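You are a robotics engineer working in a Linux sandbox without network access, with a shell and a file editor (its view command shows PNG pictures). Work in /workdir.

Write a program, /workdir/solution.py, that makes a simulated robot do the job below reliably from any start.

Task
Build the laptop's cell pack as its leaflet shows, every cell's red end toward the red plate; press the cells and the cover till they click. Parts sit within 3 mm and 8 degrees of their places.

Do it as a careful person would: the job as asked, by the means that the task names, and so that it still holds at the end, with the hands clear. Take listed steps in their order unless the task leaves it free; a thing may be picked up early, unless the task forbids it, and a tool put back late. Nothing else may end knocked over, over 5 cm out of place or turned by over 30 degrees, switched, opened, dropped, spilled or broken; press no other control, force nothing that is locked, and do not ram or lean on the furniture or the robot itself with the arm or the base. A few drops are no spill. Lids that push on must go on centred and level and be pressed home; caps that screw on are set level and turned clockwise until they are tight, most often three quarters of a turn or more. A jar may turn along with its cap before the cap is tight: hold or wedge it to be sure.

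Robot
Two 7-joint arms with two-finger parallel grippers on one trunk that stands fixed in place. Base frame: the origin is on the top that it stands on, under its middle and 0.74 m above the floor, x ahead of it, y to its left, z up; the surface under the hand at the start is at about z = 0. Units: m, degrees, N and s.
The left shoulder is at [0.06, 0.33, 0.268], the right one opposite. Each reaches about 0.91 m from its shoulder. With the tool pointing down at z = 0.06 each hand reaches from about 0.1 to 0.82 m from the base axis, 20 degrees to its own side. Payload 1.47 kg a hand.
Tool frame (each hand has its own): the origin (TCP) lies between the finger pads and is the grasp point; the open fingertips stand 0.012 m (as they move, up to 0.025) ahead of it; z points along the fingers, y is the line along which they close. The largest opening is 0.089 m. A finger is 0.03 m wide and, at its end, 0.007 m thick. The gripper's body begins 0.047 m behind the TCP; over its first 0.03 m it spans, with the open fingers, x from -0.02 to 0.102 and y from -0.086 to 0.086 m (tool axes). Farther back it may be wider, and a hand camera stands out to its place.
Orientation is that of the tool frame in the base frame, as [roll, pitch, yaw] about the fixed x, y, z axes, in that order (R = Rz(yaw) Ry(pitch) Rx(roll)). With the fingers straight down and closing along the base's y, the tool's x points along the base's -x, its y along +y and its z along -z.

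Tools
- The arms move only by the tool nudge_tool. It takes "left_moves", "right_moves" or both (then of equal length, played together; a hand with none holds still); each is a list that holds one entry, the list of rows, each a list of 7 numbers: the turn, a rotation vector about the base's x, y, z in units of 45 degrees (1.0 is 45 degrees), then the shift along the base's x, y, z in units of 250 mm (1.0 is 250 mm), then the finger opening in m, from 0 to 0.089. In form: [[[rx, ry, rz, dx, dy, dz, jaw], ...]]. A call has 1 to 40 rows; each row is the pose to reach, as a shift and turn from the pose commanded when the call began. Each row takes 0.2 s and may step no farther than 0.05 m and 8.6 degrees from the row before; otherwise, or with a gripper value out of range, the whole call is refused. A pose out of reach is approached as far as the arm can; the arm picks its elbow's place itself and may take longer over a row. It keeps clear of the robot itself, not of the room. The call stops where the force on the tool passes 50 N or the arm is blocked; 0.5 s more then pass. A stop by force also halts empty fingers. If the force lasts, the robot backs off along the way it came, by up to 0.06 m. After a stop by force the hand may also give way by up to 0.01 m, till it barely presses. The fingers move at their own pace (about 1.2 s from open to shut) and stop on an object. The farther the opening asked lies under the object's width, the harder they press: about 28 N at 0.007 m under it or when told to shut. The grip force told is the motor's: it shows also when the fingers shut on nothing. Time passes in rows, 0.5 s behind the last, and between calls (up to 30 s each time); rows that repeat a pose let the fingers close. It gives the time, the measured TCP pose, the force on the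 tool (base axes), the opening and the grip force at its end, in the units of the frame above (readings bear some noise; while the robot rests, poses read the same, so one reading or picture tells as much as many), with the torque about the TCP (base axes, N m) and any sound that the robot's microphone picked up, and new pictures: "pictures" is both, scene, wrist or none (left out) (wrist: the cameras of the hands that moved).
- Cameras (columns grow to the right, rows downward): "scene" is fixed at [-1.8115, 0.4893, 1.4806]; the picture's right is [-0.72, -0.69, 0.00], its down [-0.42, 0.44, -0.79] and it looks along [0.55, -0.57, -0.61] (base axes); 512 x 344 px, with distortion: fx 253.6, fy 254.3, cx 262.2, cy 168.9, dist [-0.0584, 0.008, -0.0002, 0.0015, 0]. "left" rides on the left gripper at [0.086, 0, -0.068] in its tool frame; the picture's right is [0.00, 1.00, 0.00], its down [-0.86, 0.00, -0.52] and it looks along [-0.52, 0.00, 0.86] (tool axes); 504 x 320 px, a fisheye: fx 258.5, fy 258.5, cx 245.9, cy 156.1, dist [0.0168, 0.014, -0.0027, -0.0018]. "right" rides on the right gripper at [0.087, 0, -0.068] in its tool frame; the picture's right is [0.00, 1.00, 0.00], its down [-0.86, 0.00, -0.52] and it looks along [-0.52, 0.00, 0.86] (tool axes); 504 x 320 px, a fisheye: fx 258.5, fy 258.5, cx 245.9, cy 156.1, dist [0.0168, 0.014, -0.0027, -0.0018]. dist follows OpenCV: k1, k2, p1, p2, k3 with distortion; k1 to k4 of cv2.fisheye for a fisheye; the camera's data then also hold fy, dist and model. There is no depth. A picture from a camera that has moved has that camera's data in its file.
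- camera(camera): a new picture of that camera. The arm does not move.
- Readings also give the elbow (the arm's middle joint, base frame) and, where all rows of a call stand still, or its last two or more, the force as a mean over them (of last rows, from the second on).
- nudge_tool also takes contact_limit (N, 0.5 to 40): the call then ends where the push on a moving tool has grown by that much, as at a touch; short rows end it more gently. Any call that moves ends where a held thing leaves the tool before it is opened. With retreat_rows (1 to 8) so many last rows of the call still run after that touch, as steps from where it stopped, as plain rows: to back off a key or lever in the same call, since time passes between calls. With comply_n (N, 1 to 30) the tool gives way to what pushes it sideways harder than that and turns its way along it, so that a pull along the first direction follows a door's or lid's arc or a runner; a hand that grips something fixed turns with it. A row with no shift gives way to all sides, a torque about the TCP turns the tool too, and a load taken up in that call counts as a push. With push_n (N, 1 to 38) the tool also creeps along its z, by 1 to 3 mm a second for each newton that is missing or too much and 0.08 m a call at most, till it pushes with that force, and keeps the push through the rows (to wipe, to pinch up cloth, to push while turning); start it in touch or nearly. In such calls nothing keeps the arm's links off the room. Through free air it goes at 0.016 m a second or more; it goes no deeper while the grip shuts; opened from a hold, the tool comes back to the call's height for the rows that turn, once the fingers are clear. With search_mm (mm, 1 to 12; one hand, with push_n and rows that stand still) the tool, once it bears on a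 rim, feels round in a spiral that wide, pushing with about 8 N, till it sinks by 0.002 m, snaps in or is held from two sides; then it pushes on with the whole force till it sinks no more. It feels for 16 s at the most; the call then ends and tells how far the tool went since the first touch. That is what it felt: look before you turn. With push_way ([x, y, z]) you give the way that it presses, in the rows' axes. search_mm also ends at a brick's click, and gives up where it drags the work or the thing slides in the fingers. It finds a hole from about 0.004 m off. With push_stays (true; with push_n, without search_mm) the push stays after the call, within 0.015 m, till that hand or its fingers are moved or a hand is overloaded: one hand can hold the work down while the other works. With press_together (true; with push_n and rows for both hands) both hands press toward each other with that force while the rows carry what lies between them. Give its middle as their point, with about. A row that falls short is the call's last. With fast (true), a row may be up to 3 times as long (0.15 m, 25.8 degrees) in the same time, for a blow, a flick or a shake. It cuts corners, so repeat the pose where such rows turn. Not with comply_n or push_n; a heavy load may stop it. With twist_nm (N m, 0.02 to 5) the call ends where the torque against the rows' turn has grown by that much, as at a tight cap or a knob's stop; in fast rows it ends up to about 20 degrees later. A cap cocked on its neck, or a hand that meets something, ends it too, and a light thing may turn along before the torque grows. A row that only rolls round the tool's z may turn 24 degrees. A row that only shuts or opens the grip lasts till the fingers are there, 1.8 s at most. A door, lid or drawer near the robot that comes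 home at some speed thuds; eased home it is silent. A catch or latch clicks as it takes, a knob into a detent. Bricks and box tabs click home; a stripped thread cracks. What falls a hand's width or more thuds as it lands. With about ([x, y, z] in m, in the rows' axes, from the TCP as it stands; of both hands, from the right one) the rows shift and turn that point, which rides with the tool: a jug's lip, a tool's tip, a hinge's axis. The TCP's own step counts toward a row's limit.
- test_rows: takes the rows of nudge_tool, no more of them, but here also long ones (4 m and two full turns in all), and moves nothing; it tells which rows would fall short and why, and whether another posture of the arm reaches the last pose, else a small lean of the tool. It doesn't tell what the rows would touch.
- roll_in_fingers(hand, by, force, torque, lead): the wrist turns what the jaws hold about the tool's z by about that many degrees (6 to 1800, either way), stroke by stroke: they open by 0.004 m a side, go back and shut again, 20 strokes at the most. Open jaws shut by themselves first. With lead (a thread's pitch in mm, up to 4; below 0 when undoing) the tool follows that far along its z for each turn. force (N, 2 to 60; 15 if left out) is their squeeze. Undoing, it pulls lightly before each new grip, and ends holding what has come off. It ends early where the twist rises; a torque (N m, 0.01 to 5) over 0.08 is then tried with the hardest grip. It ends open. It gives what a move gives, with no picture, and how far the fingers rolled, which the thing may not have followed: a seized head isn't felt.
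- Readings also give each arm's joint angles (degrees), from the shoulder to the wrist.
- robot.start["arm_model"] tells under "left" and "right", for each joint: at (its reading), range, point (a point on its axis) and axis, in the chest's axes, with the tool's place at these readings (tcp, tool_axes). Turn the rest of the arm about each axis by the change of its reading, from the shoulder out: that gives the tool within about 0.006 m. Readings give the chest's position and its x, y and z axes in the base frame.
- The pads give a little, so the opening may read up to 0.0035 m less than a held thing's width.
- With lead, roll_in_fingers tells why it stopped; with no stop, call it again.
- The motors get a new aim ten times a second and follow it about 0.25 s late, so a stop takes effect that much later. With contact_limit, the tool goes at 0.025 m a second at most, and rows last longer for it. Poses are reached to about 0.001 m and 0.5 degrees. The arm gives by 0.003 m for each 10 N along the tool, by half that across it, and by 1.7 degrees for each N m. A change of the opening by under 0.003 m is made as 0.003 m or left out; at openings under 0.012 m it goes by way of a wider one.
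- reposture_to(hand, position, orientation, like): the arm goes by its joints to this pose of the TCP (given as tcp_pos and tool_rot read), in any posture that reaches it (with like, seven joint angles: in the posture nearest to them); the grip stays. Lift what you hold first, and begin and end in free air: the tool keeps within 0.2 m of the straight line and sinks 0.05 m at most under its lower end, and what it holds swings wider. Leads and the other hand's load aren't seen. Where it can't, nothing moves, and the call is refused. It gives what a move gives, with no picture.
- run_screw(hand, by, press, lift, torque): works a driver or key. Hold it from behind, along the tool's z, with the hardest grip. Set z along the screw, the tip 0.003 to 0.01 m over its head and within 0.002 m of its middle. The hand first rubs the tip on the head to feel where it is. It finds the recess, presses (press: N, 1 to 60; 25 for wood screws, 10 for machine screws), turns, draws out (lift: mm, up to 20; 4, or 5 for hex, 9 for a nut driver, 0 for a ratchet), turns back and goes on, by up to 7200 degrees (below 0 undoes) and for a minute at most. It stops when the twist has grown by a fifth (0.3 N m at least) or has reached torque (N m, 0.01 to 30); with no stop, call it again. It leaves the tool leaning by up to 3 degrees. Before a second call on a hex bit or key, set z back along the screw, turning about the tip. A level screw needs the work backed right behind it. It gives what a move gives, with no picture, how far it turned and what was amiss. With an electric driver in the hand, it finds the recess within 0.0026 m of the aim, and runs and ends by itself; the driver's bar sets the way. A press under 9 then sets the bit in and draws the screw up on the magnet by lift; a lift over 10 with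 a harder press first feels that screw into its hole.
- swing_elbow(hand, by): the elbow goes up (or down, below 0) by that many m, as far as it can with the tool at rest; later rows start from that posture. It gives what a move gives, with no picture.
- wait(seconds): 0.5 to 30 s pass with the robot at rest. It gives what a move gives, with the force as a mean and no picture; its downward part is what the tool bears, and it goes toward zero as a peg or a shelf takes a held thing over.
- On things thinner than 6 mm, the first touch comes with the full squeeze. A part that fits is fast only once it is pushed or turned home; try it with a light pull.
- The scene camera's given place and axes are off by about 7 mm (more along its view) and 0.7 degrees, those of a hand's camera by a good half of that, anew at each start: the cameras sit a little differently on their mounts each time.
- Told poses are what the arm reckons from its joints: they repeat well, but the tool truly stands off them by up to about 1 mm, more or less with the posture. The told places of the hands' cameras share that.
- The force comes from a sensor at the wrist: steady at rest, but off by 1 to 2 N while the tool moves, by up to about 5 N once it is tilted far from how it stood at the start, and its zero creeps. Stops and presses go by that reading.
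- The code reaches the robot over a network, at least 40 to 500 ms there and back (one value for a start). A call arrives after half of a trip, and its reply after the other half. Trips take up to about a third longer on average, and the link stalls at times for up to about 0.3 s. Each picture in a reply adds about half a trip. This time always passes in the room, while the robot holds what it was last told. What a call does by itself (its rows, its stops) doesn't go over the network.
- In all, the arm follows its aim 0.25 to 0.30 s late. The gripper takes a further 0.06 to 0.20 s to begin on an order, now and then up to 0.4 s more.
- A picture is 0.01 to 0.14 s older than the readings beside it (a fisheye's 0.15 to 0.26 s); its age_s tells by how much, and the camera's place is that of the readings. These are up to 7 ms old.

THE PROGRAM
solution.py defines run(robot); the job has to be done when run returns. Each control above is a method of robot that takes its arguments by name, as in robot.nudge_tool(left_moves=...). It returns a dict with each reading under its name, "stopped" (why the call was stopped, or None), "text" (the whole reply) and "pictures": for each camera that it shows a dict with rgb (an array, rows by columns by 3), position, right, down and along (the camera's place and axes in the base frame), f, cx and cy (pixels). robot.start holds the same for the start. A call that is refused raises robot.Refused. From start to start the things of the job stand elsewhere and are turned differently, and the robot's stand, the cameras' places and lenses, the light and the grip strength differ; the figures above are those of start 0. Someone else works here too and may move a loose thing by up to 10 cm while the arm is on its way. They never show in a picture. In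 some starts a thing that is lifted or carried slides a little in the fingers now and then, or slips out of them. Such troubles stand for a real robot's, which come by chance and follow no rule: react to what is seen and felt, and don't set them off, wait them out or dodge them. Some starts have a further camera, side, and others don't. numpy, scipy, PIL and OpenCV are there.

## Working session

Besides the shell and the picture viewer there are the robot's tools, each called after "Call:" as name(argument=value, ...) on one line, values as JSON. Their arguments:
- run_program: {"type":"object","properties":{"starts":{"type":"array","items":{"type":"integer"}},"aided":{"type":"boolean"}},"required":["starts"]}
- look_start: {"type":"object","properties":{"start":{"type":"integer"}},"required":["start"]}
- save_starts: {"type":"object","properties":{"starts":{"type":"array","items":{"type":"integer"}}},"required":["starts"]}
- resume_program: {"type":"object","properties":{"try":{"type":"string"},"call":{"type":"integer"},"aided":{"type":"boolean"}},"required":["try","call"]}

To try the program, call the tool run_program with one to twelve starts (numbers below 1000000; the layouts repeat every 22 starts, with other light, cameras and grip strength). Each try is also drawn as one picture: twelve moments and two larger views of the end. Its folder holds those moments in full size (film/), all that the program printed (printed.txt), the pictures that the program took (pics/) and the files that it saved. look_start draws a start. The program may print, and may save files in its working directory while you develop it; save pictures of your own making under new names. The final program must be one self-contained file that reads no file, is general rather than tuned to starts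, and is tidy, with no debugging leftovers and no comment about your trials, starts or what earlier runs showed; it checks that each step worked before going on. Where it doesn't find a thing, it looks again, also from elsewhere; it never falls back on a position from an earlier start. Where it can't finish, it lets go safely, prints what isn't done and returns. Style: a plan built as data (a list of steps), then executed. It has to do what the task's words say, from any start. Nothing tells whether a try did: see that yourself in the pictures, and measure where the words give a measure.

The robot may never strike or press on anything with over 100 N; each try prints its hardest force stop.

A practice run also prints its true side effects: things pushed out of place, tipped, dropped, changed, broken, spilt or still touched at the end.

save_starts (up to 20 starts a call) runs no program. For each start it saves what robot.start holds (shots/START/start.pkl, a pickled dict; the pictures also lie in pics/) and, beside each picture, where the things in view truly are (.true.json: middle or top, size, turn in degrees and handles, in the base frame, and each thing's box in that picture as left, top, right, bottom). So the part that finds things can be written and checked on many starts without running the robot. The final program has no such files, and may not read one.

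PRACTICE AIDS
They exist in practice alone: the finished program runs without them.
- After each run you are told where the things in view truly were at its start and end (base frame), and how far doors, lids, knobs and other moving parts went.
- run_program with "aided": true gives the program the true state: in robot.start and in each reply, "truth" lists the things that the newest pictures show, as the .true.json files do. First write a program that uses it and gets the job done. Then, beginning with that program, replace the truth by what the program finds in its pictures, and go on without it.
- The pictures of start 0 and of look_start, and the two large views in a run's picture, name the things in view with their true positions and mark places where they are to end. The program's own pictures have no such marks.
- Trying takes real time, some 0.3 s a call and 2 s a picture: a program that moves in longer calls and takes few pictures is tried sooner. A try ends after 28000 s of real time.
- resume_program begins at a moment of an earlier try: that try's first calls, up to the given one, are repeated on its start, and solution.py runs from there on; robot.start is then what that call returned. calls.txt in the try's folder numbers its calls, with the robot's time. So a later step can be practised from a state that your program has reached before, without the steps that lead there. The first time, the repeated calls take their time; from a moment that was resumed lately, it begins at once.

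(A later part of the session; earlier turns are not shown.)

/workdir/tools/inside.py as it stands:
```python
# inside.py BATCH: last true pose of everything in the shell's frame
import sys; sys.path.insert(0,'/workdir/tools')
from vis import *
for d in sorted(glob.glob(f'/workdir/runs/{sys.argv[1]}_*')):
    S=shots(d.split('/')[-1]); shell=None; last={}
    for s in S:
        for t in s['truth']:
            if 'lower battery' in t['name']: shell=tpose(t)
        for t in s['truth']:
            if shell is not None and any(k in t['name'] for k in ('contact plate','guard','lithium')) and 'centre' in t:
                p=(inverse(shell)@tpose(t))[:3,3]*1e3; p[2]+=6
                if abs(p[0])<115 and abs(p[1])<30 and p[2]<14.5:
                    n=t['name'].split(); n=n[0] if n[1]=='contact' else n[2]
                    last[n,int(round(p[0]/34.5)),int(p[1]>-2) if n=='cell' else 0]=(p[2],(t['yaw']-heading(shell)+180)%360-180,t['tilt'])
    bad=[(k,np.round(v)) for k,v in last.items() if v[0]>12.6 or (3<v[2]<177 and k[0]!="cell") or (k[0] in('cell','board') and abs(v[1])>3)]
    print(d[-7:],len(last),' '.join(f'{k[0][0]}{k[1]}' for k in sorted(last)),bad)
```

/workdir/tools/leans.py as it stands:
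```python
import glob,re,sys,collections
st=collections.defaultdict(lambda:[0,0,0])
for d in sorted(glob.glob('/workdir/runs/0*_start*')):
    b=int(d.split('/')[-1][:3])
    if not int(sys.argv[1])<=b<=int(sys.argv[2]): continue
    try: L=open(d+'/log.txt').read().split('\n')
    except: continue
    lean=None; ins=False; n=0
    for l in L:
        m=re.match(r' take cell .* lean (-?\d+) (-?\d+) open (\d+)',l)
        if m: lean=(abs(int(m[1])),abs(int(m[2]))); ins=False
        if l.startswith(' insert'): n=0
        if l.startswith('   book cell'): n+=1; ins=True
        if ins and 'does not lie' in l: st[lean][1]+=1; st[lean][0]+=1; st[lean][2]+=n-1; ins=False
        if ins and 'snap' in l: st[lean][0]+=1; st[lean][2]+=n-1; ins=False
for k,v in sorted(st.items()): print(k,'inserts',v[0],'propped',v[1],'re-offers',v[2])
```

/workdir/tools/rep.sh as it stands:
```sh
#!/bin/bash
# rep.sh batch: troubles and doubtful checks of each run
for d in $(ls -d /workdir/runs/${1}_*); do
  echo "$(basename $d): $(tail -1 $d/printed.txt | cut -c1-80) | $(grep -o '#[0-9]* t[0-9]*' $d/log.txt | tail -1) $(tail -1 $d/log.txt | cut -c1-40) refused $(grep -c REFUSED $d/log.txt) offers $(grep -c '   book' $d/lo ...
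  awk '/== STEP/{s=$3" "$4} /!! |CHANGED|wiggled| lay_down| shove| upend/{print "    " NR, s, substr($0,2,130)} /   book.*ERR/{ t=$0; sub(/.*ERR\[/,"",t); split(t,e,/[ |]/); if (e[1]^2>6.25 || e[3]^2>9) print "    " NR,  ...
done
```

Call:
run_program(starts=[12,71,73,106], aided=true)

```text
start 12: the program ran to its end; ended at 735 s after 432 calls; force stops 0; side effects: none; picture: runs/060_start12/film.png
truly, at the start (base frame, m): lower battery shell middle [0.267, -0.083, 0.006], turned -89.0 degrees; black contact plate middle [0.352, 0.167, 0.014], turned -88.0 degrees; white contact plate middle [0.35, 0.247, 0.014], turned -88.0 degrees; white contact plate middle [0.354, 0.127, 0.014], turned -88.0 degrees; red contact plate middle [0.351, 0.207, 0.014], turned -88.0 degrees; green guard board middle [0.347, -0.296, 0.014], turned -72.0 degrees; green lithium cell middle [0.096, 0.19, 0.009], turned 86.0 degrees; green lithium cell middle [0.186, -0.022, 0.009], turned 96.0 degrees; green lithium cell middle [0.135, -0.14, 0.009], turned 17.0 degrees; green lithium cell middle [0.451, -0.256, 0.009], turned 83.0 degrees; green lithium cell middle [0.349, -0.399, 0.009], turned 15.0 degrees; green lithium cell middle [0.192, -0.27, 0.013], turned 172.0 degrees; battery cover middle [0.352, -0.065, 0.01], turned -88.0 degrees; battery leaflet middle [0.508, 0.041, 0.133], turned -89.0 degrees; pink plate rack middle [0.352, 0.187, 0.006], turned -88.0 degrees; pink board rack middle [0.347, -0.296, 0.006], turned -72.0 degrees
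truly, at the end (base frame, m): lower battery shell middle [0.267, -0.083, 0.006], turned -89.0 degrees; battery cover middle [0.267, -0.083, 0.015], turned -89.0 degrees; pink plate rack middle [0.352, 0.187, 0.006], turned -88.0 degrees; battery leaflet middle [0.508, 0.041, 0.133], turned -89.0 degrees; blue desk keyboard middle [0.272, -0.7, 0.013], turned -90.0 degrees; seven keycap middle [0.22, -0.506, 0.006], turned -170.0 degrees; pink cell rest middle [0.258, 0.15, 0.004], turned -90.0 degrees; letter d keycap middle [0.271, -0.506, 0.006], turned -70.0 degrees; letter r keycap middle [0.222, -0.452, 0.006], turned -78.0 degrees; letter c keycap middle [0.322, -0.506, 0.006], turned -96.0 degrees; space bar middle [0.367, -0.676, 0.006], turned -92.0 degrees; letter m keycap middle [0.274, -0.452, 0.006], turned -105.0 degrees; enter keycap middle [0.369, -0.563, 0.006], turned -84.0 degrees; letter y keycap middle [0.326, -0.452, 0.006], turned 80.0 degrees
second white plate: the left hand was stopped in row 1 (left hand): the held thing left the tool; the commanded pose is now the measured one
The pack is built.

start 71: the program ran to its end; ended at 996 s after 598 calls; force stops 1, the hardest at 50 N; side effects: none; picture: runs/060_start71/film.png
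truly, at the start (base frame, m): lower battery shell middle [0.303, -0.094, 0.006], turned -97.0 degrees; black contact plate middle [0.407, 0.144, 0.014], turned -81.0 degrees; white contact plate middle [0.393, 0.223, 0.014], turned -81.0 degrees; white contact plate middle [0.413, 0.104, 0.014], turned -81.0 degrees; red contact plate middle [0.4, 0.183, 0.014], turned -81.0 degrees; green guard board middle [0.362, -0.296, 0.014], turned -95.0 degrees; green lithium cell middle [0.055, 0.165, 0.009], turned 57.0 degrees; green lithium cell middle [0.162, 0.201, 0.009], turned -51.0 degrees; green lithium cell middle [0.362, 0.071, 0.009], turned -116.0 degrees; green lithium cell middle [0.19, -0.022, 0.009], turned -178.0 degrees; green lithium cell middle [0.466, -0.306, 0.009], turned 137.0 degrees; green lithium cell middle [0.21, -0.367, 0.012], turned 157.0 degrees; battery cover middle [0.438, -0.083, 0.01], turned -112.0 degrees; pink plate rack middle [0.403, 0.164, 0.006], turned -81.0 degrees; pink cell rest middle [0.258, 0.15, 0.004], turned -90.0 degrees; battery leaflet middle [0.626, -0.109, 0.133], turned -89.0 degrees
truly, at the end (base frame, m): lower battery shell middle [0.303, -0.093, 0.006], turned -97.0 degrees; black contact plate middle [0.313, 0.01, 0.011], turned -97.0 degrees; white contact plate middle [0.305, -0.059, 0.011], turned -97.0 degrees; white contact plate middle [0.297, -0.128, 0.011], turned -97.0 degrees; red contact plate middle [0.29, -0.196, 0.011], turned -97.0 degrees; green guard board middle [0.327, -0.097, 0.012], turned -97.0 degrees; green lithium cell middle [0.299, -0.023, 0.012], turned -97.0 degrees; green lithium cell middle [0.283, -0.16, 0.012], turned -97.0 degrees; green lithium cell middle [0.313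, -0.095, 0.012], turned -97.0 degrees; green lithium cell middle [0.305, -0.163, 0.012], turned -97.0 degrees; green lithium cell middle [0.321, -0.026, 0.012], turned -97.0 degrees; battery cover middle [0.303, -0.093, 0.015], turned -97.0 degrees; letter y keycap middle [0.326, -0.452, 0.006], turned 80.0 degrees; letter m keycap middle [0.274, -0.452, 0.006], turned -105.0 degrees; letter c keycap middle [0.322, -0.506, 0.006], turned -96.0 degrees; pink board rack middle [0.362, -0.296, 0.006], turned -95.0 degrees
black plate: the left hand was stopped in row 2 (left hand): the held thing left the tool; the commanded pose is now the measured one
cell 3: the right hand was stopped in row 1 (right hand): the held thing left the tool; the commanded pose is now the measured one
cover: the shell or the cover has moved
cover: the cover does not go in
cover: the cover has moved
The pack is built.

start 73: the program ran to its end; ended at 798 s after 426 calls; force stops 0; side effects: none; picture: runs/060_start73/film.png
truly, at the start (base frame, m): lower battery shell middle [0.292, -0.088, 0.006], turned -62.0 degrees; black contact plate middle [0.353, 0.15, 0.014], turned -87.0 degrees; white contact plate middle [0.348, 0.23, 0.014], turned -87.0 degrees; white contact plate middle [0.355, 0.11, 0.014], turned -87.0 degrees; red contact plate middle [0.35, 0.19, 0.014], turned -87.0 degrees; green guard board middle [0.42, -0.252, 0.014], turned -102.0 degrees; green lithium cell middle [0.149, 0.232, 0.009], turned -88.0 degrees; green lithium cell middle [0.438, 0.219, 0.009], turned 99.0 degrees; green lithium cell middle [0.091, -0.045, 0.009], turned -140.0 degrees; green lithium cell middle [0.163, -0.135, 0.009], turned -64.0 degrees; green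 lithium cell middle [0.411, -0.378, 0.009], turned -29.0 degrees; green lithium cell middle [0.148, -0.244, 0.009], turned 94.0 degrees; battery cover middle [0.437, -0.041, 0.01], turned 89.0 degrees; battery leaflet middle [0.618, -0.088, 0.133], turned -97.0 degrees; pink board rack middle [0.42, -0.252, 0.006], turned -102.0 degrees; pink plate rack middle [0.351, 0.17, 0.006], turned -87.0 degrees
truly, at the end (base frame, m): lower battery shell middle [0.291, -0.088, 0.006], turned -63.0 degrees; battery cover middle [0.291, -0.088, 0.015], turned -63.0 degrees; pink plate rack middle [0.351, 0.17, 0.006], turned -87.0 degrees; pink cell rest middle [0.258, 0.15, 0.004], turned -90.0 degrees
cell 1: the left hand was stopped in row 2 (left hand): the held thing left the tool; the commanded pose is now the measured one
The pack is built.

start 106: the program ran to its end; ended at 912 s after 558 calls; force stops 0; side effects: none; picture: runs/060_start106/film.png
truly, at the start (base frame, m): lower battery shell middle [0.262, 0.33, 0.006], turned -90.0 degrees; black contact plate middle [0.404, 0.523, 0.014], turned -71.0 degrees; white contact plate middle [0.378, 0.599, 0.014], turned -71.0 degrees; white contact plate middle [0.417, 0.485, 0.014], turned -71.0 degrees; red contact plate middle [0.391, 0.561, 0.014], turned -71.0 degrees; green guard board middle [0.365, 0.103, 0.014], turned -99.0 degrees; green lithium cell middle [0.316, 0.718, 0.009], turned -26.0 degrees; green lithium cell middle [0.174, 0.589, 0.009], turned 50.0 degrees; green lithium cell middle [0.438, 0.395, 0.009], turned 10.0 degrees; green lithium cell middle [0.446, 0.193, 0.009], turned 51.0 degrees; green lithium cell middle [0.173, 0.331, 0.009], turned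 66.0 degrees; green lithium cell middle [0.131, 0.005, 0.009], turned -39.0 degrees; battery cover middle [0.352, 0.328, 0.01], turned -91.0 degrees; pink board rack middle [0.365, 0.103, 0.006], turned -99.0 degrees; letter y keycap middle [0.326, -0.052, 0.006], turned 80.0 degrees; letter c keycap middle [0.322, -0.106, 0.006], turned -96.0 degrees
truly, at the end (base frame, m): lower battery shell middle [0.261, 0.334, 0.006], turned -91.0 degrees; green guard board middle [0.285, 0.333, 0.012], turned -91.0 degrees; green lithium cell middle [0.27, 0.265, 0.012], turned -91.0 degrees; green lithium cell middle [0.27, 0.334, 0.012], turned -91.0 degrees; green lithium cell middle [0.248, 0.334, 0.012], turned -91.0 degrees; green lithium cell middle [0.247, 0.265, 0.012], turned -91.0 degrees; battery cover middle [0.261, 0.334, 0.015], turned -91.0 degrees; pink cell rest middle [0.258, 0.55, 0.004], turned -90.0 degrees; pink plate rack middle [0.398, 0.542, 0.006], turned -71.0 degrees
cell 3: the cell does not go in
cell 3: the cell does not go in
cell 3: the left hand was stopped in row 2 (left hand): the held thing left the tool; the commanded pose is now the measured one
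The pack is built.
```

```bash
cd /workdir && tools/rep.sh 060 60 | grep -v "injected\|! STOP" | cut -c1-150; python3 tools/leans.py 60 60; python3 tools/inside.py 060 | tail -8
```

```text
060_start106: The pack is built. | #558 t912 cpu 88 refused 2 offers 36
    314 cell 1   hold cell CHANGED [-1.2 -0.0 -0.5|p2.7 y-0.0] 0.39 0.88
    381 cell 2   hold cell CHANGED [-0.8 -0.0 0.5|p0.9 y0.0] 0.57 0.52 0.42 0.06 0.18 0.06
    436 cell 3   hold cell CHANGED [-0.5 0.0 -0.6|p-1.6 y0.0] 0.64 0.82
    484 cell 3   hold cell CHANGED [0.2 -0.0 0.0|p-1.9 y-0.0] 0.62 0.81
    491 cell 3 ! insert : the cell does not go in
    495 cell 3 lay_down
    537 cell 3   hold cell CHANGED [-0.1 0.0 0.7|p-1.7 y-0.0] 0.57 0.89
    592 cell 3 ! insert : the cell does not go in
    596 cell 3 lay_down
    601 cell 3 ! move : the left hand was stopped in row 2 (left hand): the held thing left the tool; the commanded pose is now the me
    640 cell 3   hold cell CHANGED [-0.9 0.0 -1.2|p-1.2 y0.0] 0.30 0.84
    642 cell 3  book cell ERR[0.1 -0.0 3.6|0.1] tilt10
    650 cell 3  book cell ERR[-0.7 -0.1 4.8|0.2] tilt9
    777 cell 6 lay_down
    856 cover cpu   wiggled (260.5 333.6 34.0|88.6)
060_start12: The pack is built. | #432 t735 cpu 69 refused 0 offers 15
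    203 second white ! move : the left hand was stopped in row 1 (left hand): the held thing left the tool; the commanded pose is now the me
    222 second white ! stray white plate standing (344.8 247.0 13.5|2.9) t0 raw z13.7 ERR[-1.16  0.05 -0.5 ] tilt0
    480 cell 4   hold cell CHANGED [0.9 -0.0 -0.1|p3.1 y-0.0] 0.35 0.87
    530 cell 5   hold cell CHANGED [-0.3 0.0 0.0|p2.6 y0.0] 0.37 0.04 0.05 0.12 0.15 0.07
060_start71: The pack is built. | #598 t996 cpu 122 refused 1 offers 22
    130 black plate ! move : the left hand was stopped in row 2 (left hand): the held thing left the tool; the commanded pose is now the me
    149 black plate ! stray black plate lying (400.3 119.1 6.1|23.3) t0 raw z6.0 ERR[ 0.35  0.14 -0.9 ] tilt90
    163 black plate lay_down
    184 black plate lay_down
    206 black plate ! stray black plate lying (191.3 38.9 1.4|83.7) t0 raw z1.1 ERR[ 0.32 -0.12 -0.6 ] tilt90
    224 black plate upend
    231 black plate lay_down
    255 black plate ! stray black plate standing (192.7 38.7 8.8|82.3) t0 raw z8.0 ERR[-0.29 -0.25 -0.2 ] tilt180
    423 cell 1   hold cell CHANGED [0.2 -0.0 -1.4|p-2.0 y-0.0] 0.55 0.80
    511 cell 3 ! move : the right hand was stopped in row 1 (right hand): the held thing left the tool; the commanded pose is now the 
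    540 cell 3   hold cell CHANGED [-0.6 0.0 0.2|p1.7 y0.0] 0.64 0.82
    738 cover cpu   hold cover CHANGED [0.9 0.0 -0.1|p-13.2 y0.0] 0.46 0.30 0.32 0.48 0.40 0.62
    740 cover cpu   hold cover CHANGED [0.4 0.0 -0.3|p-5.0 y-0.0] 0.57 0.42 0.34 0.64 0.31 0.16
    741 cover cpu ! line_up : the shell or the cover has moved
    760 cover cpu   hold cover CHANGED [0.8 -0.0 -0.5|p0.8 y-0.0] 0.51 0.64 0.64 0.15 0.29 0.11
    762 cover cpu   hold cover CHANGED [-0.7 0.0 -0.9|p-5.7 y0.0] 0.57 0.31 0.33 0.64 0.40 0.10
    763 cover cpu  book cover ERR[0.8 -0.4 9.4|0.6] tilt6
    769 cover cpu  book cover ERR[-0.2 -0.5 12.1|0.4] tilt2
    775 cover cpu  book cover ERR[-1.1 0.2 11.8|0.4] tilt2
    781 cover cpu  book cover ERR[-0.5 -0.3 12.6|0.2] tilt0
    787 cover cpu  book cover ERR[-0.9 0.2 11.7|0.2] tilt1
    793 cover cpu  book cover ERR[-0.9 -0.3 12.0|0.2] tilt1
    799 cover cpu  book cover ERR[-0.1 0.2 11.9|0.3] tilt2
    805 cover cpu  book cover ERR[-1.3 -0.1 12.6|0.4] tilt0
    811 cover cpu  book cover ERR[-1.2 -0.1 12.7|0.4] tilt0
    815 cover cpu ! insert : the cover does not go in
    819 cover cpu lay_down
    833 cover cpu ! take : the cover has moved
    857 cover cpu   hold cover CHANGED [1.5 -0.0 -3.8|p-0.0 y-0.0] 0.85 0.67 0.84 0.71 0.85 1.00
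060_start73: The pack is built. | #426 t798 cpu 75 refused 0 offers 14
    55  calibrated right shell False [-0. -0.  0.] [0. 0.
    71  calibrated right shell False [-0. -0.  0.] [0. 0.
    313 cell 1 ! move : the left hand was stopped in row 2 (left hand): the held thing left the tool; the commanded pose is now the me
    617 cover cpu   hold cover CHANGED [1.1 -0.0 -3.7|p0.8 y-0.0] 0.84 0.71 0.85 0.69 0.39 0.48
    624 cover cpu   wiggled (290.7 -88.3 40.5|-63.1)
(20, 0) inserts 23 propped 0 re-offers 9
(20, 18) inserts 1 propped 0 re-offers 0
tart106 11 b-3 b0 c-2 c-2 c0 c0 c2 c2 r3 w-1 w1 []
start12 11 b-3 b0 c-2 c-2 c0 c0 c2 c2 r3 w-1 w1 [(('red', 3, 0), array([11.,  0.,  7.]))]
start71 11 b-3 b0 c-2 c-2 c0 c0 c2 c2 r3 w-1 w1 []
start73 11 b-3 b0 c-2 c-2 c0 c0 c2 c2 r3 w-1 w1 [(('black', -3, 0), array([11.,  0.,  7.]))]
```

```bash
cd /workdir && sed -n 415,500p runs/060_start106/log.txt | cut -c1-175; sed -n 632,665p runs/060_start106/log.txt | cut -c1-175
```

```text
  #275 t477 rep l J[ 21 -56 -60 163 -30  66 -96] off 0 -> [271.5 408.6 120. ] g18.4 F[-0.4  0.2  0.2]  
  #276 t478 nud l d[0. 0. 0.] r0.0 n1 PIC65 -> [271.6 408.7 120. ] g18.4 F[-0.5  0.3  0.2]  
   hold cell  [0.0 0.0 0.0|p-0.0 y-0.0] 0.61 0.41 0.09 0.11 0.15 0.04
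   track shell True (260.1 332.4 0.0|-91.3) p-0.0 ERR[-0.4 -0.9 0.0|-1.3] tilt0 0.73
  #277 t480 nud l d[ -1.15   0.94 -35.  ] r0.1 n4 PIC66 -> [270.4 409.5  84.7] g18.4 F[-0.5  0.2  0.2]  
   hold cell  [0.0 0.0 0.0|p-0.0 y-0.0] 0.54 0.58 0.10 0.13 0.17 0.04
   track shell True (259.9 332.2 0.0|-91.3) p-0.0 ERR[-0.2 -1.1 0.0|-1.3] tilt0 0.77
   book cell ERR[-0.0 0.2 -0.2|-0.3] tilt0
!! injected 0.5
  #278 t482 nud l d[ -0.25  -0.65 -29.64] r0.0 n4 -> [270.6 408.5  55.2] g18.4 F[-0.7  0.1  0. ]  
  #279 t483 nud l d[ 0.    0.   -5.36] r0.0 n4 lim2 -> [270.8 408.9  50.3] g18.4 F[-0.5  0.3  1.7]  
  #280 t484 nud l d[ 0.  0. 35.] r0.0 n3 -> [270.7 409.   85.4] g18.4 F[-0.2  0.3  0.3]  
  #281 t485 nud l d[0. 0. 0.] r0.0 n1 PIC67 -> [270.8 409.   85.1] g18.4 F[-0.3  0.3  0.3]  
   hold cell  [0.0 0.0 0.0|p-0.0 y-0.0] 0.77 0.45 0.35 0.12 0.13 0.03
   track shell True (260.2 332.1 0.0|-91.2) p-0.0 ERR[-0.1 -0.9 0.0|-1.2] tilt0 0.72
   book cell ERR[0.5 -0.3 0.2|-0.2] tilt2
!! injected -0.5
  #282 t487 nud l d[  0.17  -0.05 -29.64] r0.1 n4 -> [270.6 408.9  55.4] g18.4 F[-0.5  0.4  0.3]  
  #283 t488 nud l d[ 0.    0.   -5.36] r0.0 n4 lim2 -> [270.7 409.2  49.8] g18.4 F[-0.5  0.5  1.5]  
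  #284 t489 nud l d[ 0.  0. 35.] r0.0 n3 -> [270.7 409.1  84.6] g18.4 F[-0.5  0.2  0.1]  
  #285 t490 nud l d[0. 0. 0.] r0.0 n1 PIC68 -> [270.2 408.8  84.9] g18.4 F[-0.3 -0.1  0.1]  
   hold cell CHANGED [-0.5 0.0 -0.6|p-1.6 y0.0] 0.64 0.82
   track shell True (260.1 332.3 0.0|-91.2) p-0.0 ERR[-0.3 -0.9 0.0|-1.2] tilt0 0.80
   book cell ERR[-0.8 0.1 -0.6|-0.2] tilt3
!! injected 0
  #286 t492 nud l d[ -0.13   0.54 -28.78] r1.6 n4 -> [270.9 409.   55.6] g18.4 F[-0.5  0.2  0.3]  
  #287 t493 nud l d[ 0.   0.  -6.4] r0.0 n5 lim2 -> [271.4 409.5  50.9] g18.4 F[-0.1  0.3  0.6]  STOP stopped in row 5 (left hand): the force on the tool changed by as much as
  #288 t495 nud l d[ 0.    0.   33.67] r0.0 n3 -> [270.3 409.9  85. ] g18.4 F[-0.3  0.2 -0.4]  
  #289 t495 nud l d[0. 0. 0.] r0.0 n1 PIC69 -> [270.1 409.7  84.5] g18.4 F[-0.5  0.2 -0.1]  
   hold cell  [0.0 0.0 0.0|p0.0 y-0.0] 0.82 0.82
   track shell True (259.9 332.2 0.0|-91.3) p-0.0 ERR[-0.2 -1.2 0.0|-1.3] tilt0 0.74
   book cell ERR[-0.5 -0.1 -1.3|-0.2] tilt2
!! injected 0
  #290 t497 nud l d[  0.92  -1.23 -28.6 ] r0.2 n4 -> [271.4 408.2  56. ] g18.4 F[-0.4  0.1  0. ]  
  #291 t499 nud l d[ 0.   0.  -6.4] r0.0 n5 lim2 -> [271.9 408.1  50.6] g18.4 F[-0.2  0.2  0.9]  STOP stopped in row 5 (left hand): the force on the tool changed by as much as
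  #292 t500 nud l d[ 0.    0.   33.97] r0.0 n3 -> [271.6 407.9  84.9] g18.4 F[-0.4  0.2 -0.1]  
  #293 t501 nud l d[0. 0. 0.] r0.0 n1 PIC70 -> [271.5 407.8  84.6] g18.4 F[-0.4  0.3 -0.1]  
   hold cell  [0.0 0.0 0.0|p0.0 y0.0] 0.24 0.22 0.08 0.03 0.46 0.80
   track shell True (260.2 332.4 0.0|-91.2) p-0.0 ERR[-0.4 -0.8 0.0|-1.2] tilt0 0.77
   book cell ERR[-0.4 0.4 -1.1|-0.3] tilt3
!! injected 0
  #294 t503 nud l d[ -1.98   0.37 -28.6 ] r0.3 n4 -> [270.  408.7  55.6] g18.4 F[-0.3  0.2  0.1]  
  #295 t504 nud l d[ 0.   0.  -6.4] r0.0 n5 lim2 -> [269.9 408.6  50.4] g18.4 F[-0.3  0.4  1.6]  
  #296 t505 nud l d[ 0.    0.   34.87] r0.0 n3 -> [269.1 408.8  85.1] g18.4 F[-0.4  0.1  0.2]  
  #297 t506 nud l d[0. 0. 0.] r0.0 n1 PIC71 -> [269.1 408.8  84.8] g18.4 F[-0.4  0.1  0. ]  
   hold cell  [0.0 0.0 0.0|p0.0 y-0.0] 0.71 0.82
   track shell True (260.0 332.0 0.0|-91.3) p-0.0 ERR[-0.0 -1.0 0.0|-1.3] tilt0 0.72
   book cell ERR[-0.5 -0.2 -1.0|-0.2] tilt3
!! injected 0
  #298 t508 nud l d[  1.02  -2.37 -28.6 ] r0.1 n4 -> [270.8 406.1  55.8] g18.4 F[-0.8  0.2  0.4]  
  #299 t510 nud l d[ 0.   0.  -6.4] r0.0 n5 lim2 -> [270.7 406.3  50.4] g18.4 F[-0.5  0.4  1.1]  STOP stopped in row 5 (left hand): the force on the tool changed by as much as
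  #300 t511 nud l d[ 0.    0.   34.17] r0.0 n3 -> [270.3 405.8  84.6] g18.4 F[-0.4  0.5  0. ]  
  #301 t512 nud l d[0. 0. 0.] r0.0 n1 PIC72 -> [270.4 405.9  84.4] g18.4 F[-0.6  0.5  0. ]  
   hold cell  [0.0 0.0 0.0|p0.0 y-0.0] 0.71 0.84
   track shell True (260.0 332.3 0.0|-91.3) p-0.0 ERR[-0.3 -1.0 0.0|-1.3] tilt0 0.74
   book cell ERR[-0.7 0.2 -0.4|-0.3] tilt3
!! injected 0
  #302 t513 nud l d[  0.23   4.1  -28.6 ] r0.2 n4 -> [270.5 410.5  56.4] g18.4 F[-0.4  0.3  0.3]  
  #303 t515 nud l d[ 0.   0.  -6.4] r0.0 n5 lim2 -> [270.8 410.8  53.4] g18.4 F[-0.5  0.3  0.9]  STOP stopped in row 4 (left hand): the force on the tool changed by as much as
  #304 t516 nud l d[ 0.    0.   31.17] r0.0 n3 -> [270.8 410.3  84.5] g18.4 F[-0.5  0.2 -0.2]  
  #305 t517 nud l d[0. 0. 0.] r0.0 n1 PIC73 -> [270.8 410.3  84.4] g18.4 F[-0.5  0.2  0. ]  
   hold cell  [0.0 0.0 0.0|p0.0 y-0.0] 0.80 0.80
   track shell True (260.1 332.2 0.0|-91.3) p-0.0 ERR[-0.2 -0.9 0.0|-1.3] tilt0 0.77
   book cell ERR[-0.1 0.6 -0.4|-0.3] tilt2
!! injected 0
  #306 t518 nud l d[  2.13  -2.54 -28.6 ] r0.3 n4 -> [273.  407.7  55.9] g18.4 F[-0.5  0.1  0.4]  
  #307 t520 nud l d[ 0.   0.  -6.4] r0.0 n5 lim2 -> [273.2 408.1  50. ] g18.4 F[-0.3 -0.2  1.7]  
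  #308 t521 nud l d[ 0.  0. 35.] r0.0 n3 -> [272.8 408.   84.7] g18.4 F[-0.4  0.   0.1]  
  #309 t522 nud l d[0. 0. 0.] r0.0 n1 PIC74 -> [272.7 407.8  84.4] g18.4 F[-0.5  0.1  0. ]  
   hold cell CHANGED [0.2 -0.0 0.0|p-1.9 y-0.0] 0.62 0.81
   track shell True (259.9 332.4 0.0|-91.2) p-0.0 ERR[-0.4 -1.1 0.0|-1.2] tilt0 0.74
   book cell ERR[-0.2 -0.4 -0.3|-0.3] tilt3
!! injected 0
  #310 t524 nud l d[ -4.31  -0.3  -28.4 ] r2.1 n4 -> [268.3 407.2  56.3] g18.4 F[-0.5  0.2  0.2]  
  #311 t525 nud l d[ 0.    0.07 -6.84] r0.1 n5 lim2 -> [268.8 407.4  51.1] g18.4 F[-0.5  0.1  0.2]  STOP stopped in row 5 (left hand): the force on the tool changed by as much
  #312 t526 nud l d[ 0.    0.   33.23] r0.0 n3 -> [268.5 407.2  84.7] g18.4 F[-0.2  0.1  0.1]  
!! TROUBLE in insert : the cell does not go in
  #313 t527 nud l d[0. 0. 0.] r0.0 n1 -> [268.5 407.2  84.4] g18.4 F[-0.4 -0.1  0.1]  
  #314 t528 nud l d[ 0.   0.  15.6] r0.0 n1 -> [268.3 407.1  99.9] g18.4 F[-0.3  0.2 -0.1]  
== STEP cell 3 cpu 57
 lay_down
  #315 t532 rep l J[ 58 -38 -74 155 -66  37  45] off 3 -> [431.1 394.2 102.6] g18.4 F[-0.5  0.   0.2]  
  #316 t533 nud l d[  0.   0. -45.] r0.0 n2 -> [431.1 394.1  57.7] g18.4 F[-0.5  0.1  0.1]  
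  #317 t536 nud l d[  0.   0. -27.] r0.0 n9 lim3 -> [431.4 394.1  32.7] g18.4 F[-0.5  0.2  1. ]  STOP stopped in row 9 (left hand): the force on the tool changed by as much as
  #318 t537 nud l d[0. 0. 0.] r0.0 n1 -> [431.3 394.3  32.7] g23.2 F[-0.6 -0.2  0.6]  
  #319 t539 nud l d[ 0.  0. 20.] r0.0 n4 -> [430.8 393.5  52.2] g23.2 F[-0.4 -0.2  0.6]  
   hold cell  [0.0 0.0 0.0|p0.0 y-0.0] 0.47 0.40 0.45 0.04 0.26 0.07
   track shell True (259.7 331.5 0.0|-91.1) p-0.0 ERR[0.5 -1.3 0.0|-1.1] tilt0 0.54 0.51 0.42
   book cell ERR[0.8 -0.4 1.3|-0.5] tilt0
!! injected 0
  #393 t655 nud l d[ -0.19  -0.39 -30.25] r0.1 n5 -> [270.2 392.1  54.5] g18.4 F[-0.7  0.2  0.8]  
  #394 t656 nud l d[ 0.    0.   -4.75] r0.0 n4 lim2 -> [270.2 391.9  50.4] g18.4 F[-0.8  0.1  1.2]  STOP stopped in row 4 (left hand): the force on the tool changed by as much
  #395 t658 nud l d[ 0.    0.   34.35] r0.0 n3 -> [269.8 392.   85.1] g18.4 F[-0.6  0.   0.2]  
  #396 t658 nud l d[0. 0. 0.] r0.0 n1 PIC92 -> [269.9 392.2  85.1] g18.4 F[-0.7 -0.2  0.3]  
   hold cell CHANGED [-0.9 0.0 -1.2|p-1.2 y0.0] 0.30 0.84
   track shell True (260.0 331.6 0.0|-90.9) p-0.0 ERR[0.4 -1.0 0.0|-0.9] tilt0 0.65
   book cell ERR[0.1 -0.0 3.6|0.1] tilt10
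!! injected 0
  #397 t660 nud l d[ -0.21  -1.65 -29.25] r1.2 n4 -> [269.6 391.3  55.5] g18.4 F[-0.6 -0.1  0.4]  
  #398 t662 nud l d[ 0.   -0.35 -5.64] r0.1 n4 lim2 -> [270.1 390.4  50.8] g18.4 F[-0.6  0.2  1.2]  STOP stopped in row 4 (left hand): the force on the tool changed by as much
  #399 t663 nud l d[ 0.    0.   34.06] r0.0 n3 -> [269.5 390.5  85.3] g18.4 F[-0.6 -0.1  0.4]  
  #400 t664 nud l d[0. 0. 0.] r0.0 n1 PIC93 -> [269.7 390.4  85.1] g18.4 F[-0.6 -0.1  0.5]  
   hold cell  [0.0 0.0 -0.0|p0.0 y0.0] 0.82 0.81
   track shell True (260.1 331.8 0.0|-90.8) p-0.0 ERR[0.3 -0.9 0.0|-0.8] tilt0 0.63
   book cell ERR[-0.7 -0.1 4.8|0.2] tilt9
!! injected 0
  #401 t666 nud l d[  0.04   1.97 -29.36] r0.2 n4 -> [269.1 392.9  55.6] g18.4 F[-0.4  0.   0.3]  
  #402 t667 nud l d[ 0.34  0.   -5.64] r0.0 n4 lim2 -> [269.6 392.5  49.7] g18.4 F[-0.5 -0.1  0.1]  
  #403 t668 nud l d[0. 0. 0.] r0.0 n1 -> [269.6 392.4  49.7] g23.2 F[-0.4 -0.1  0.6]  
  #404 t669 nud l d[ 0.  0. 15.] r0.0 n3 -> [269.1 392.4  65. ] g23.2 F[-0.6  0.2  0.3]  
 press_home
  #405 t670 nud l d[ 0.  0. 35.] r0.0 n2 -> [269.4 392.6  99.7] g23.2 F[-0.5 -0.1  0.6]  
  #406 t672 rep l J[ 27 -64 -51 170 -48  71 108] off 1 -> [270.1 401.1 115.4] g23.2 F[-0.2  0.   0.6]  
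   over left (-69.0 9.1 45.3|180.0) lean 0
  #407 t673 nud l d[  0.   0. -40.] r0.0 n4 PIC94 -> [270.2 400.8  75.4] g23.2 F[-0.3 -0.2  0.7]  
   track shell True (260.0 332.0 0.0|-91.3) p-0.0 ERR[-0.0 -1.0 0.0|-1.3] tilt0 0.73
  #408 t674 nud l d[ 0.42  0.21 -5.  ] r0.4 n1 -> [270.4 400.9  70.7] g23.2 F[-0.4 -0.3  1. ]  
  #409 t675 nud l d[0. 0. 0.] r0.0 n1 -> [270.3 400.9  70.7] g0.0 F[-0.5 -0.3  1.1]  
  #410 t679 nud l d[  0.   0. -29.] r0.0 n15 lim3 -> [270.5 401.1  45. ] g0.0 F[-0.5  0.   1.3]  STOP stopped in row 15 (left hand): the force on the tool changed by as much a
  #411 t680 nud l d[ 0.    0.05 -1.8 ] r0.0 n3 -> [270.6 401.1  44.8] g0.0 F[-3.  -0.3  7.3]  
```

```bash
cd /workdir && sed -n 705,775p runs/060_start71/log.txt | cut -c1-175; sed -n 812,870p runs/060_start71/log.txt | cut -c1-175
```

```text
  #474 t827 nud r d[-0.03 -0.09 -1.8 ] r0.0 n3 -> [298.  -24.9  44.9] g0.0 F[-1.2 -1.5  5.2]  
  #475 t828 nud r d[-0.09 -0.29 -1.8 ] r0.0 n3 -> [298.1 -24.9  44.8] g0.0 F[-1.3 -1.1  7. ]  
  #476 t829 nud r d[-0.11 -0.22 -1.8 ] r0.0 n3 -> [298.1 -24.8  44.7] g0.0 F[-2.6 -2.8 12. ]  
  #477 t830 nud r d[-0.3  -0.48 -1.8 ] r0.0 n3 -> [298.1 -24.9  44.6] g0.0 F[-2.7 -3.3 15.8] snap 
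  #478 t832 nud r d[ 1.02  1.08 16.8 ] r0.2 n4 -> [297.9 -24.8  54.9] g0.0 F[-0.6  0.   0.2]  
  #479 t833 nud r d[ 0.   0.  45.1] r0.0 n2 -> [297.7 -25.1  99.6] g0.0 F[-0.5  0.   0.4]  
== STEP cover cpu 116
 take cover (438.5 -83.4 10.0|-112.0) right grasp (0.0 0.0 18.0|-0.0) lean -0 0 open 76 cost 0.0 0.6 ['0.9']
  #480 t834 rep r J[ 44   8 -11 131   2  41 143] off 3 -> [439.4 -84.4  97.9] g0.0 F[-0.2 -0.1  0.4]  
  #481 t836 nud r d[0. 0. 0.] r0.0 n1 -> [438.8 -83.6  97.8] g75.5 F[-0.5  0.   0.5]  
  #482 t837 nud r d[0. 0. 0.] r0.0 n1 PIC104 -> [438.8 -83.6  97.8] g75.5 F[-0.6  0.1  0.5]  
   track cover True (438.3 -83.8 10.0|-111.9) p-0.0 ERR[0.6 0.5 0.0|0.1] tilt0 1.00 1.00 1.00 1.00 1.00 1.00
  #483 t838 nud r d[ -0.45  -0.09 -38.  ] r0.1 n4 PIC105 -> [437.7 -83.6  59.8] g75.5 F[-0.6  0.1  0.6]  
   track cover True (438.3 -83.7 10.0|-111.9) p-0.0 ERR[0.5 0.6 0.0|0.1] tilt0 1.00 1.00 1.00 1.00 1.00 1.00
  #484 t839 nud r d[  0.09   0.14 -12.  ] r0.0 n1 -> [438.  -83.6  48.3] g75.5 F[-0.5  0.2  0.4]  
  #485 t841 nud r d[  0.   0. -20.] r0.0 n7 lim4 -> [438.3 -83.3  28.2] g75.5 F[-0.4  0.1  0.5]  
  #486 t842 nud r d[0. 0. 0.] r0.0 n1 -> [438.2 -83.2  28.2] g58.5 F[-1.3  0.   2.4]  
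  #487 t844 nud r d[-0.14  0.45 15.19] r0.3 n4 -> [438.4 -82.9  43.5] g58.5 F[-0.6  0.3  0. ]  
  #488 t845 nud r d[ 0.14 -0.45 54.81] r0.3 n2 -> [437.9 -83.3  98.5] g58.5 F[-0.6  0.2  0. ]  
 insert
  #489 t846 rep r J[ 52 -28  11 164   7  44 153] off 2 -> [193.4 -82.  114. ] g58.0 F[-0.7 -0.1 -0.1]  
  #490 t847 nud r d[0. 0. 0.] r0.0 n1 PIC106 -> [193.4 -81.9 114. ] g58.0 F[-0.6 -0.1  0.2]  
  #491 t849 rep r J[ 80  -9 -33 147  24  43 131] off 3 -> [267.8 -23.6 113.4] g58.0 F[-0.2  0.   0.3]  
  #492 t851 rep r J[ 99  10 -69 131  40  41 109] off 3 -> [447.6 -42.1 138.7] g58.0 F[-0.5  0.3  0.6]  
  #493 t852 rep r J[120  38 -92 134  48  58  94] off 0 -> [ 412.4 -107.2  113.7] g58.0 F[-0.6  0.  -0.1]  
  #494 t853 nud r d[0. 0. 0.] r0.0 n1 PIC107 -> [ 412.7 -107.1  113.5] g58.0 F[-0.7  0.2  0.1]  
   track shell True (302.3 -94.1 0.0|-96.6) p-0.0 ERR[0.1 0.3 0.0|0.4] tilt0 0.84
  #495 t856 rep r J[ 74   2 -46 115  63  53 106] off 6 -> [488.6  51.4 318.5] g58.0 F[-0.3  0.3  1.5]  
  #496 t857 rep r J[ 46  -9 -14 124  60  55 105] off 2 -> [415.6  50.8 338.8] g58.0 F[0.  0.7 1.3]  
  #497 t858 rep r J[ 22 -20  14 132  57  55 104] off 0 -> [345.9  44.8 330. ] g58.0 F[-0.4  0.9  1.3]  
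  #498 t860 rep r J[ -2 -31  43 141  53  56 103] off 1 -> [309.6  12.7 242.2] g58.0 F[-0.3  0.4  1. ]  
  #499 t861 rep r J[-28 -41  73 150  50  56 103] off 1 -> [303.  -95.  103.1] g58.0 F[-0.6  0.5  0.4]  
  #500 t862 nud r d[0. 0. 0.] r0.0 n1 PIC108 -> [303.2 -94.6 103.6] g58.0 F[-0.6  0.   0.2]  
   hold cover CHANGED [0.9 0.0 -0.1|p-13.2 y0.0] 0.46 0.30 0.32 0.48 0.40 0.62
  #501 t863 nud r d[ -1.07  -2.68 -35.09] r13.4 n4 PIC109 -> [301.6 -97.5  68.5] g58.0 F[-0.8  0.   0.6]  
   hold cover CHANGED [0.4 0.0 -0.3|p-5.0 y-0.0] 0.57 0.42 0.34 0.64 0.31 0.16
!! TROUBLE in line_up : the shell or the cover has moved
  #502 t864 nud r d[0. 0. 0.] r0.0 n1 -> [301.7 -97.4  68.6] g58.0 F[-0.6  0.2  0.7]  
  #503 t865 nud r d[ 0.   0.  31.4] r0.0 n2 -> [301.2 -97.3 100. ] g58.0 F[-0.6  0.2  0.5]  
== STEP cover cpu 118
 insert
  #504 t867 rep r J[ 11 -45  32 162  30  50  27] off 1 -> [ 290.6 -126.   174.6] g58.0 F[-0.6  0.4  0.7]  
  #505 t869 rep r J[ 40 -52   1 166  -1  50 -38] off 0 -> [ 279.2 -143.4  206.6] g58.0 F[-0.8  0.3  0.5]  
  #506 t872 rep r J[  70  -58  -29  170  -31   50 -103] off 1 -> [ 259.5 -129.3  180.9] g58.0 F[-0.9  0.4  0.5]  
  #507 t874 rep r J[ 105  -71  -65  173  -68   56 -163] off 5 -> [192.6 -85.3 113.4] g58.0 F[-0.5  0.3  0.8]  
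  #508 t874 nud r d[0. 0. 0.] r0.0 n1 PIC110 -> [192.6 -85.4 113.3] g58.0 F[-0.4  0.3  0.8]  
  #509 t879 rep r J[107 -52 -68 154 -50  42  27] off 4 -> [303.3 -44.9 159.7] g58.0 F[-0.5  0.3  0.6]  
  #510 t882 rep r J[107 -34 -84 146 -34  33 146] off 5 -> [ 411.5 -111.1  113.9] g58.0 F[-0.4  0.2  0.7]  
  #511 t883 nud r d[0. 0. 0.] r0.0 n1 PIC111 -> [ 411.5 -110.9  114. ] g58.0 F[-0.5  0.4  0.6]  
   track shell True (302.3 -94.6 0.0|-96.7) p-0.0 ERR[0.5 0.4 0.0|0.3] tilt0 0.84
  #512 t885 rep r J[ 72 -33 -45 150  -4  37 128] off 5 -> [ 388.4 -101.5  217. ] g58.0 F[-0.5  0.5  0.6]  
  #513 t886 rep r J[ 43 -36 -11 153  18  42 115] off 1 -> [348.7 -90.8 255.4] g58.0 F[-0.7  0.6  0.9]  
  #514 t888 rep r J[ 11 -38  25 156  44  46  99] off 0 -> [319.5 -79.7 209. ] g58.0 F[-0.9  0.5  1.1]  
  #515 t890 rep r J[-18 -38  60 160  68  49  85] off 2 -> [301.6 -99.1 103.5] g58.0 F[-0.2  0.4  0.8]  
  #516 t890 nud r d[0. 0. 0.] r0.0 n1 PIC112 -> [301.7 -98.9 103.9] g58.0 F[-0.2  0.4  0.8]  
   hold cover CHANGED [0.8 -0.0 -0.5|p0.8 y-0.0] 0.51 0.64 0.64 0.15 0.29 0.11
  #517 t892 nud r d[  0.2    0.75 -34.5 ] r0.8 n4 PIC113 -> [301.2 -97.6  69. ] g58.0 F[-0.4  0.5  0.6]  
   hold cover CHANGED [-0.7 0.0 -0.9|p-5.7 y0.0] 0.57 0.31 0.33 0.64 0.40 0.10
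   book cover ERR[0.8 -0.4 9.4|0.6] tilt6
  #518 t893 nud r d[ -0.24  -2.64 -17.12] r5.7 n4 -> [ 301.4 -100.3   52.5] g58.0 F[-0.4  0.2  1.1]  
  #519 t895 nud r d[  0.    0.  -19.5] r0.0 n13 lim3 -> [ 301.7 -100.4   49.6] g58.0 F[-0.5  0.3  2.2]  STOP stopped in row 4 (right hand): the force on the tool changed by as
  #520 t896 nud r d[ 0.    0.   19.95] r0.0 n2 -> [ 301.8 -100.5   69.3] g58.0 F[-0.4  0.2  0.7]  
  #521 t896 nud r d[0. 0. 0.] r0.0 n1 PIC114 -> [ 301.9 -100.4   69.2] g58.0 F[-0.5  0.3  0.6]  
   hold cover  [0.0 -0.0 0.0|p0.0 y0.0] 0.00 0.00 0.28 0.31 0.07 0.12
   book cover ERR[-0.2 -0.5 12.1|0.4] tilt2
  #522 t898 nud r d[ -0.16  -0.88 -17.5 ] r0.3 n4 -> [ 301.2 -100.8   51.9] g58.0 F[-0.4  0.4  1. ]  
  #523 t899 nud r d[  0.    0.  -19.5] r0.0 n13 lim3 -> [ 301.7 -100.8   49.7] g58.0 F[-0.4  0.5  2. ]  STOP stopped in row 4 (right hand): the force on the tool changed by as
  #524 t900 nud r d[ 0.    0.   19.85] r0.0 n2 -> [ 301.5 -100.9   68.9] g58.0 F[-0.5  0.1  0.7]  
  #525 t901 nud r d[0. 0. 0.] r0.0 n1 PIC115 -> [ 301.5 -100.8   68.8] g58.0 F[-0.5  0.4  0.8]  
   hold cover  [0.0 0.0 0.0|p-0.0 y0.0] 0.00 0.00 0.28 0.31 0.07 0.31
   book cover ERR[-1.1 0.2 11.8|0.4] tilt2
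  #550 t930 nud r d[ -4.13   0.14 -17.5 ] r0.3 n4 -> [299.7 -99.9  52.9] g58.0 F[-0.7 -0.1  4.1]  
  #551 t932 nud r d[  0.     0.   -19.65] r0.1 n14 lim3 -> [299.7 -99.9  52.9] g58.0 F[-0.6  0.2  2.2]  STOP stopped in row 2 (right hand): the force on the tool changed by as
  #552 t932 nud r d[ 0.    0.   16.65] r0.0 n2 -> [ 298.9 -100.    69.2] g58.0 F[-0.6  0.2  0.6]  
!! TROUBLE in insert : the cover does not go in
  #553 t933 nud r d[0. 0. 0.] r0.0 n1 -> [299.2 -99.9  69.3] g58.0 F[-0.5  0.3  0.6]  
  #554 t934 nud r d[ 0.   0.  30.7] r0.0 n2 -> [ 299.4 -100.4  100.3] g58.0 F[-0.2  0.2  0.8]  
== STEP cover cpu 119
 lay_down
  #555 t936 rep r J[-36 -39  69 152  77  51  82] off 3 -> [372.6 -85.1 127.8] g58.0 F[-0.5  0.3  1.1]  
  #556 t937 rep r J[-64 -48  88 140  85  61  82] off 3 -> [436.6 -88.   98.4] g58.0 F[-0.8  0.4  0.8]  
  #557 t938 nud r d[  0.    -0.31 -45.  ] r0.0 n2 -> [435.8 -89.3  54.1] g58.0 F[-0.8  0.4  1.2]  
  #558 t940 nud r d[  0.   0. -27.] r0.0 n9 lim3 -> [435.8 -89.3  41. ] g58.0 F[-1.   0.2  2.3]  STOP stopped in row 6 (right hand): the force on the tool changed by as much a
  #559 t941 nud r d[0. 0. 0.] r0.0 n1 -> [435.8 -89.3  41. ] g68.5 F[-0.8  0.2  1.4]  
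  #560 t942 nud r d[ 0.  0. 20.] r0.0 n4 -> [436.2 -89.4  61.3] g68.5 F[-0.7  0.4  1.3]  
  #561 t943 nud r d[ 0.39  0.29 38.05] r0.3 n2 -> [436.  -88.9  98.9] g68.5 F[-0.6  0.4  1.4]  
== STEP cover cpu 120
 take cover (437.9 -84.0 21.9|-111.7) right grasp (0.0 0.0 18.0|-0.0) lean -0 0 open 76 cost 0.0 0.6 ['0.4']
  #562 t945 rep r J[-70 -39  96 127  47  59 111] off 1 -> [438.1 -84.3 110.2] g68.5 F[-0.6  0.   0.4]  
  #563 t946 nud r d[0. 0. 0.] r0.0 n1 -> [438.  -84.3 110.2] g76.5 F[-0.7  0.   0.4]  
  #564 t947 nud r d[0. 0. 0.] r0.0 n1 PIC122 -> [438.  -84.2 110.2] g76.5 F[-0.7  0.1  0.4]  
   track cover True (437.7 -85.4 10.0|-111.7) p-0.0 ERR[0.5 -0.1 0.0|0.3] tilt0 1.00 1.00 1.00 0.64 1.00 1.00
!! TROUBLE in take : the cover has moved
== STEP cover cpu 120
 take cover (437.7 -85.4 10.0|-111.7) right grasp (0.0 0.0 18.0|-0.0) lean -0 0 open 76 cost 0.0 0.7 ['0.4']
  #565 t948 rep r J[-70 -42  98 128  50  58 109] off 0 -> [437.7 -85.3  98. ] g76.5 F[-0.4  0.   0.5]  
  #566 t949 nud r d[0. 0. 0.] r0.0 n1 -> [437.7 -85.3  98.1] g76.5 F[-0.3  0.2  0.6]  
  #567 t950 nud r d[0. 0. 0.] r0.0 n1 PIC123 -> [437.7 -85.3  98.1] g76.5 F[-0.2  0.   0.5]  
   track cover True (437.7 -85.3 10.0|-111.7) p-0.0 ERR[0.4 -0.2 0.0|0.3] tilt0 1.00 1.00 1.00 1.00 1.00 1.00
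  #568 t951 nud r d[ -0.05   0.08 -38.  ] r0.0 n4 PIC124 -> [437.6 -85.   59.8] g76.5 F[-0.6  0.   0.5]  
   track cover True (437.7 -84.5 10.0|-111.7) p-0.0 ERR[-0.3 -0.5 0.0|0.3] tilt0 0.93 0.93 0.93 0.93 0.93 0.93
  #569 t952 nud r d[ -0.     0.83 -12.  ] r0.0 n1 -> [437.4 -84.7  47.9] g76.5 F[ 0.1 -0.2  0.4]  
  #570 t954 nud r d[  0.   0. -20.] r0.0 n7 lim4 -> [437.6 -84.9  28. ] g76.5 F[-0.4  0.   0.5]  
  #571 t956 nud r d[0. 0. 0.] r0.0 n1 -> [437.6 -84.8  28.2] g58.0 F[-1.3 -0.4  1.6]  
  #572 t957 nud r d[-0.07 -0.28 15.19] r0.1 n4 -> [437.2 -84.7  43.5] g58.0 F[-0.6  0.   0. ]  
  #573 t958 nud r d[ 0.07  0.28 54.81] r0.1 n2 -> [437.1 -84.7  97.7] g58.0 F[-0.7  0.   0.3]  
 insert
  #574 t960 rep r J[-29 -41  75 144  44  56 119] off 1 -> [313.4 -61.8 125. ] g58.0 F[-0.6  0.1  0.3]  
  #575 t961 rep r J[ 13 -41  52 161  40  54 128] off 0 -> [193.1 -82.3 113.1] g58.0 F[-0.6 -0.1  0.1]  
  #576 t962 nud r d[0. 0. 0.] r0.0 n1 PIC125 -> [193.4 -81.8 113.4] g58.0 F[-0.5  0.   0.3]  
  #577 t964 rep r J[-23 -39  70 148  43  56 112] off 1 -> [301.4 -76.7 124. ] g58.0 F[-0.4 -0.1  0.5]  
  #578 t965 rep r J[-60 -38  88 134  47  57  94] off 1 -> [ 411.7 -107.5  113.5] g58.0 F[-0.6  0.3 -0.1]  
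  #579 t966 nud r d[0. 0. 0.] r0.0 n1 PIC126 -> [ 411.2 -107.5  113.4] g58.0 F[-0.8  0.2  0.1]  
   track shell True (302.1 -94.5 0.0|-96.8) p-0.0 ERR[0.5 0.1 0.0|0.2] tilt0 0.75
  #580 t968 rep r J[-28 -42  73 150  50  56 104] off 1 -> [302.1 -94.9 103.5] g58.0 F[-0.4  0.3  0.3]  
  #581 t969 nud r d[0. 0. 0.] r0.0 n1 PIC127 -> [302.4 -94.7 103.5] g58.0 F[-0.5  0.2  0.2]  
   hold cover CHANGED [1.5 -0.0 -3.8|p-0.0 y-0.0] 0.85 0.67 0.84 0.71 0.85 1.00
  #582 t970 nud r d[ -0.09   1.53 -31.17] r0.2 n4 PIC128 -> [302.3 -93.4  72.8] g58.0 F[-0.7 -0.1  0.3]  
   hold cover  [-0.0 0.0 0.0|p0.0 y-0.0] 1.00 1.00
   book cover ERR[1.7 0.4 0.8|0.4] tilt0
  #583 t972 nud r d[  0.    0.  -17.5] r0.0 n4 -> [302.2 -93.   55.3] g58.0 F[-0.4  0.2  0. ]  
  #584 t975 nud r d[  0.    0.  -19.5] r0.0 n14 lim3 -> [302.3 -93.3  39.3] g58.0 F[-0.6 -0.4  1.2]  STOP stopped in row 14 (right hand): the force on the tool changed by as m
  #585 t976 nud r d[0. 0. 0.] r0.0 n1 -> [302.3 -93.3  39.3] g68.5 F[-0.4  0.1  0.4]  
  #586 t977 nud r d[ 0.  0. 15.] r0.0 n3 -> [302.2 -93.4  54.3] g68.5 F[-0.4  0.3  0.4]  
 press_home
   over right (0.0 0.0 50.0|-0.0) lean 0
  #587 t978 nud r d[-0.24 -1.24 25.7 ] r0.2 n3 PIC129 -> [301.8 -94.   79.7] g68.5 F[-0.6  0.   0.4]  
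  #588 t979 nud r d[ 0.34  0.33 -5.  ] r0.2 n1 -> [302.  -93.5  75. ] g68.5 F[-0.4  0.2  0.6]  
  #589 t981 nud r d[0. 0. 0.] r0.0 n1 -> [301.9 -93.6  74.9] g0.0 F[-0.4  0.2  0.5]  
  #590 t985 nud r d[  0.    -0.01 -29.  ] r0.0 n15 lim3 -> [302.4 -93.8  50.3] g0.0 F[-0.5 -0.3  1.4]  STOP stopped in row 15 (right hand): the force on the tool changed by as
```

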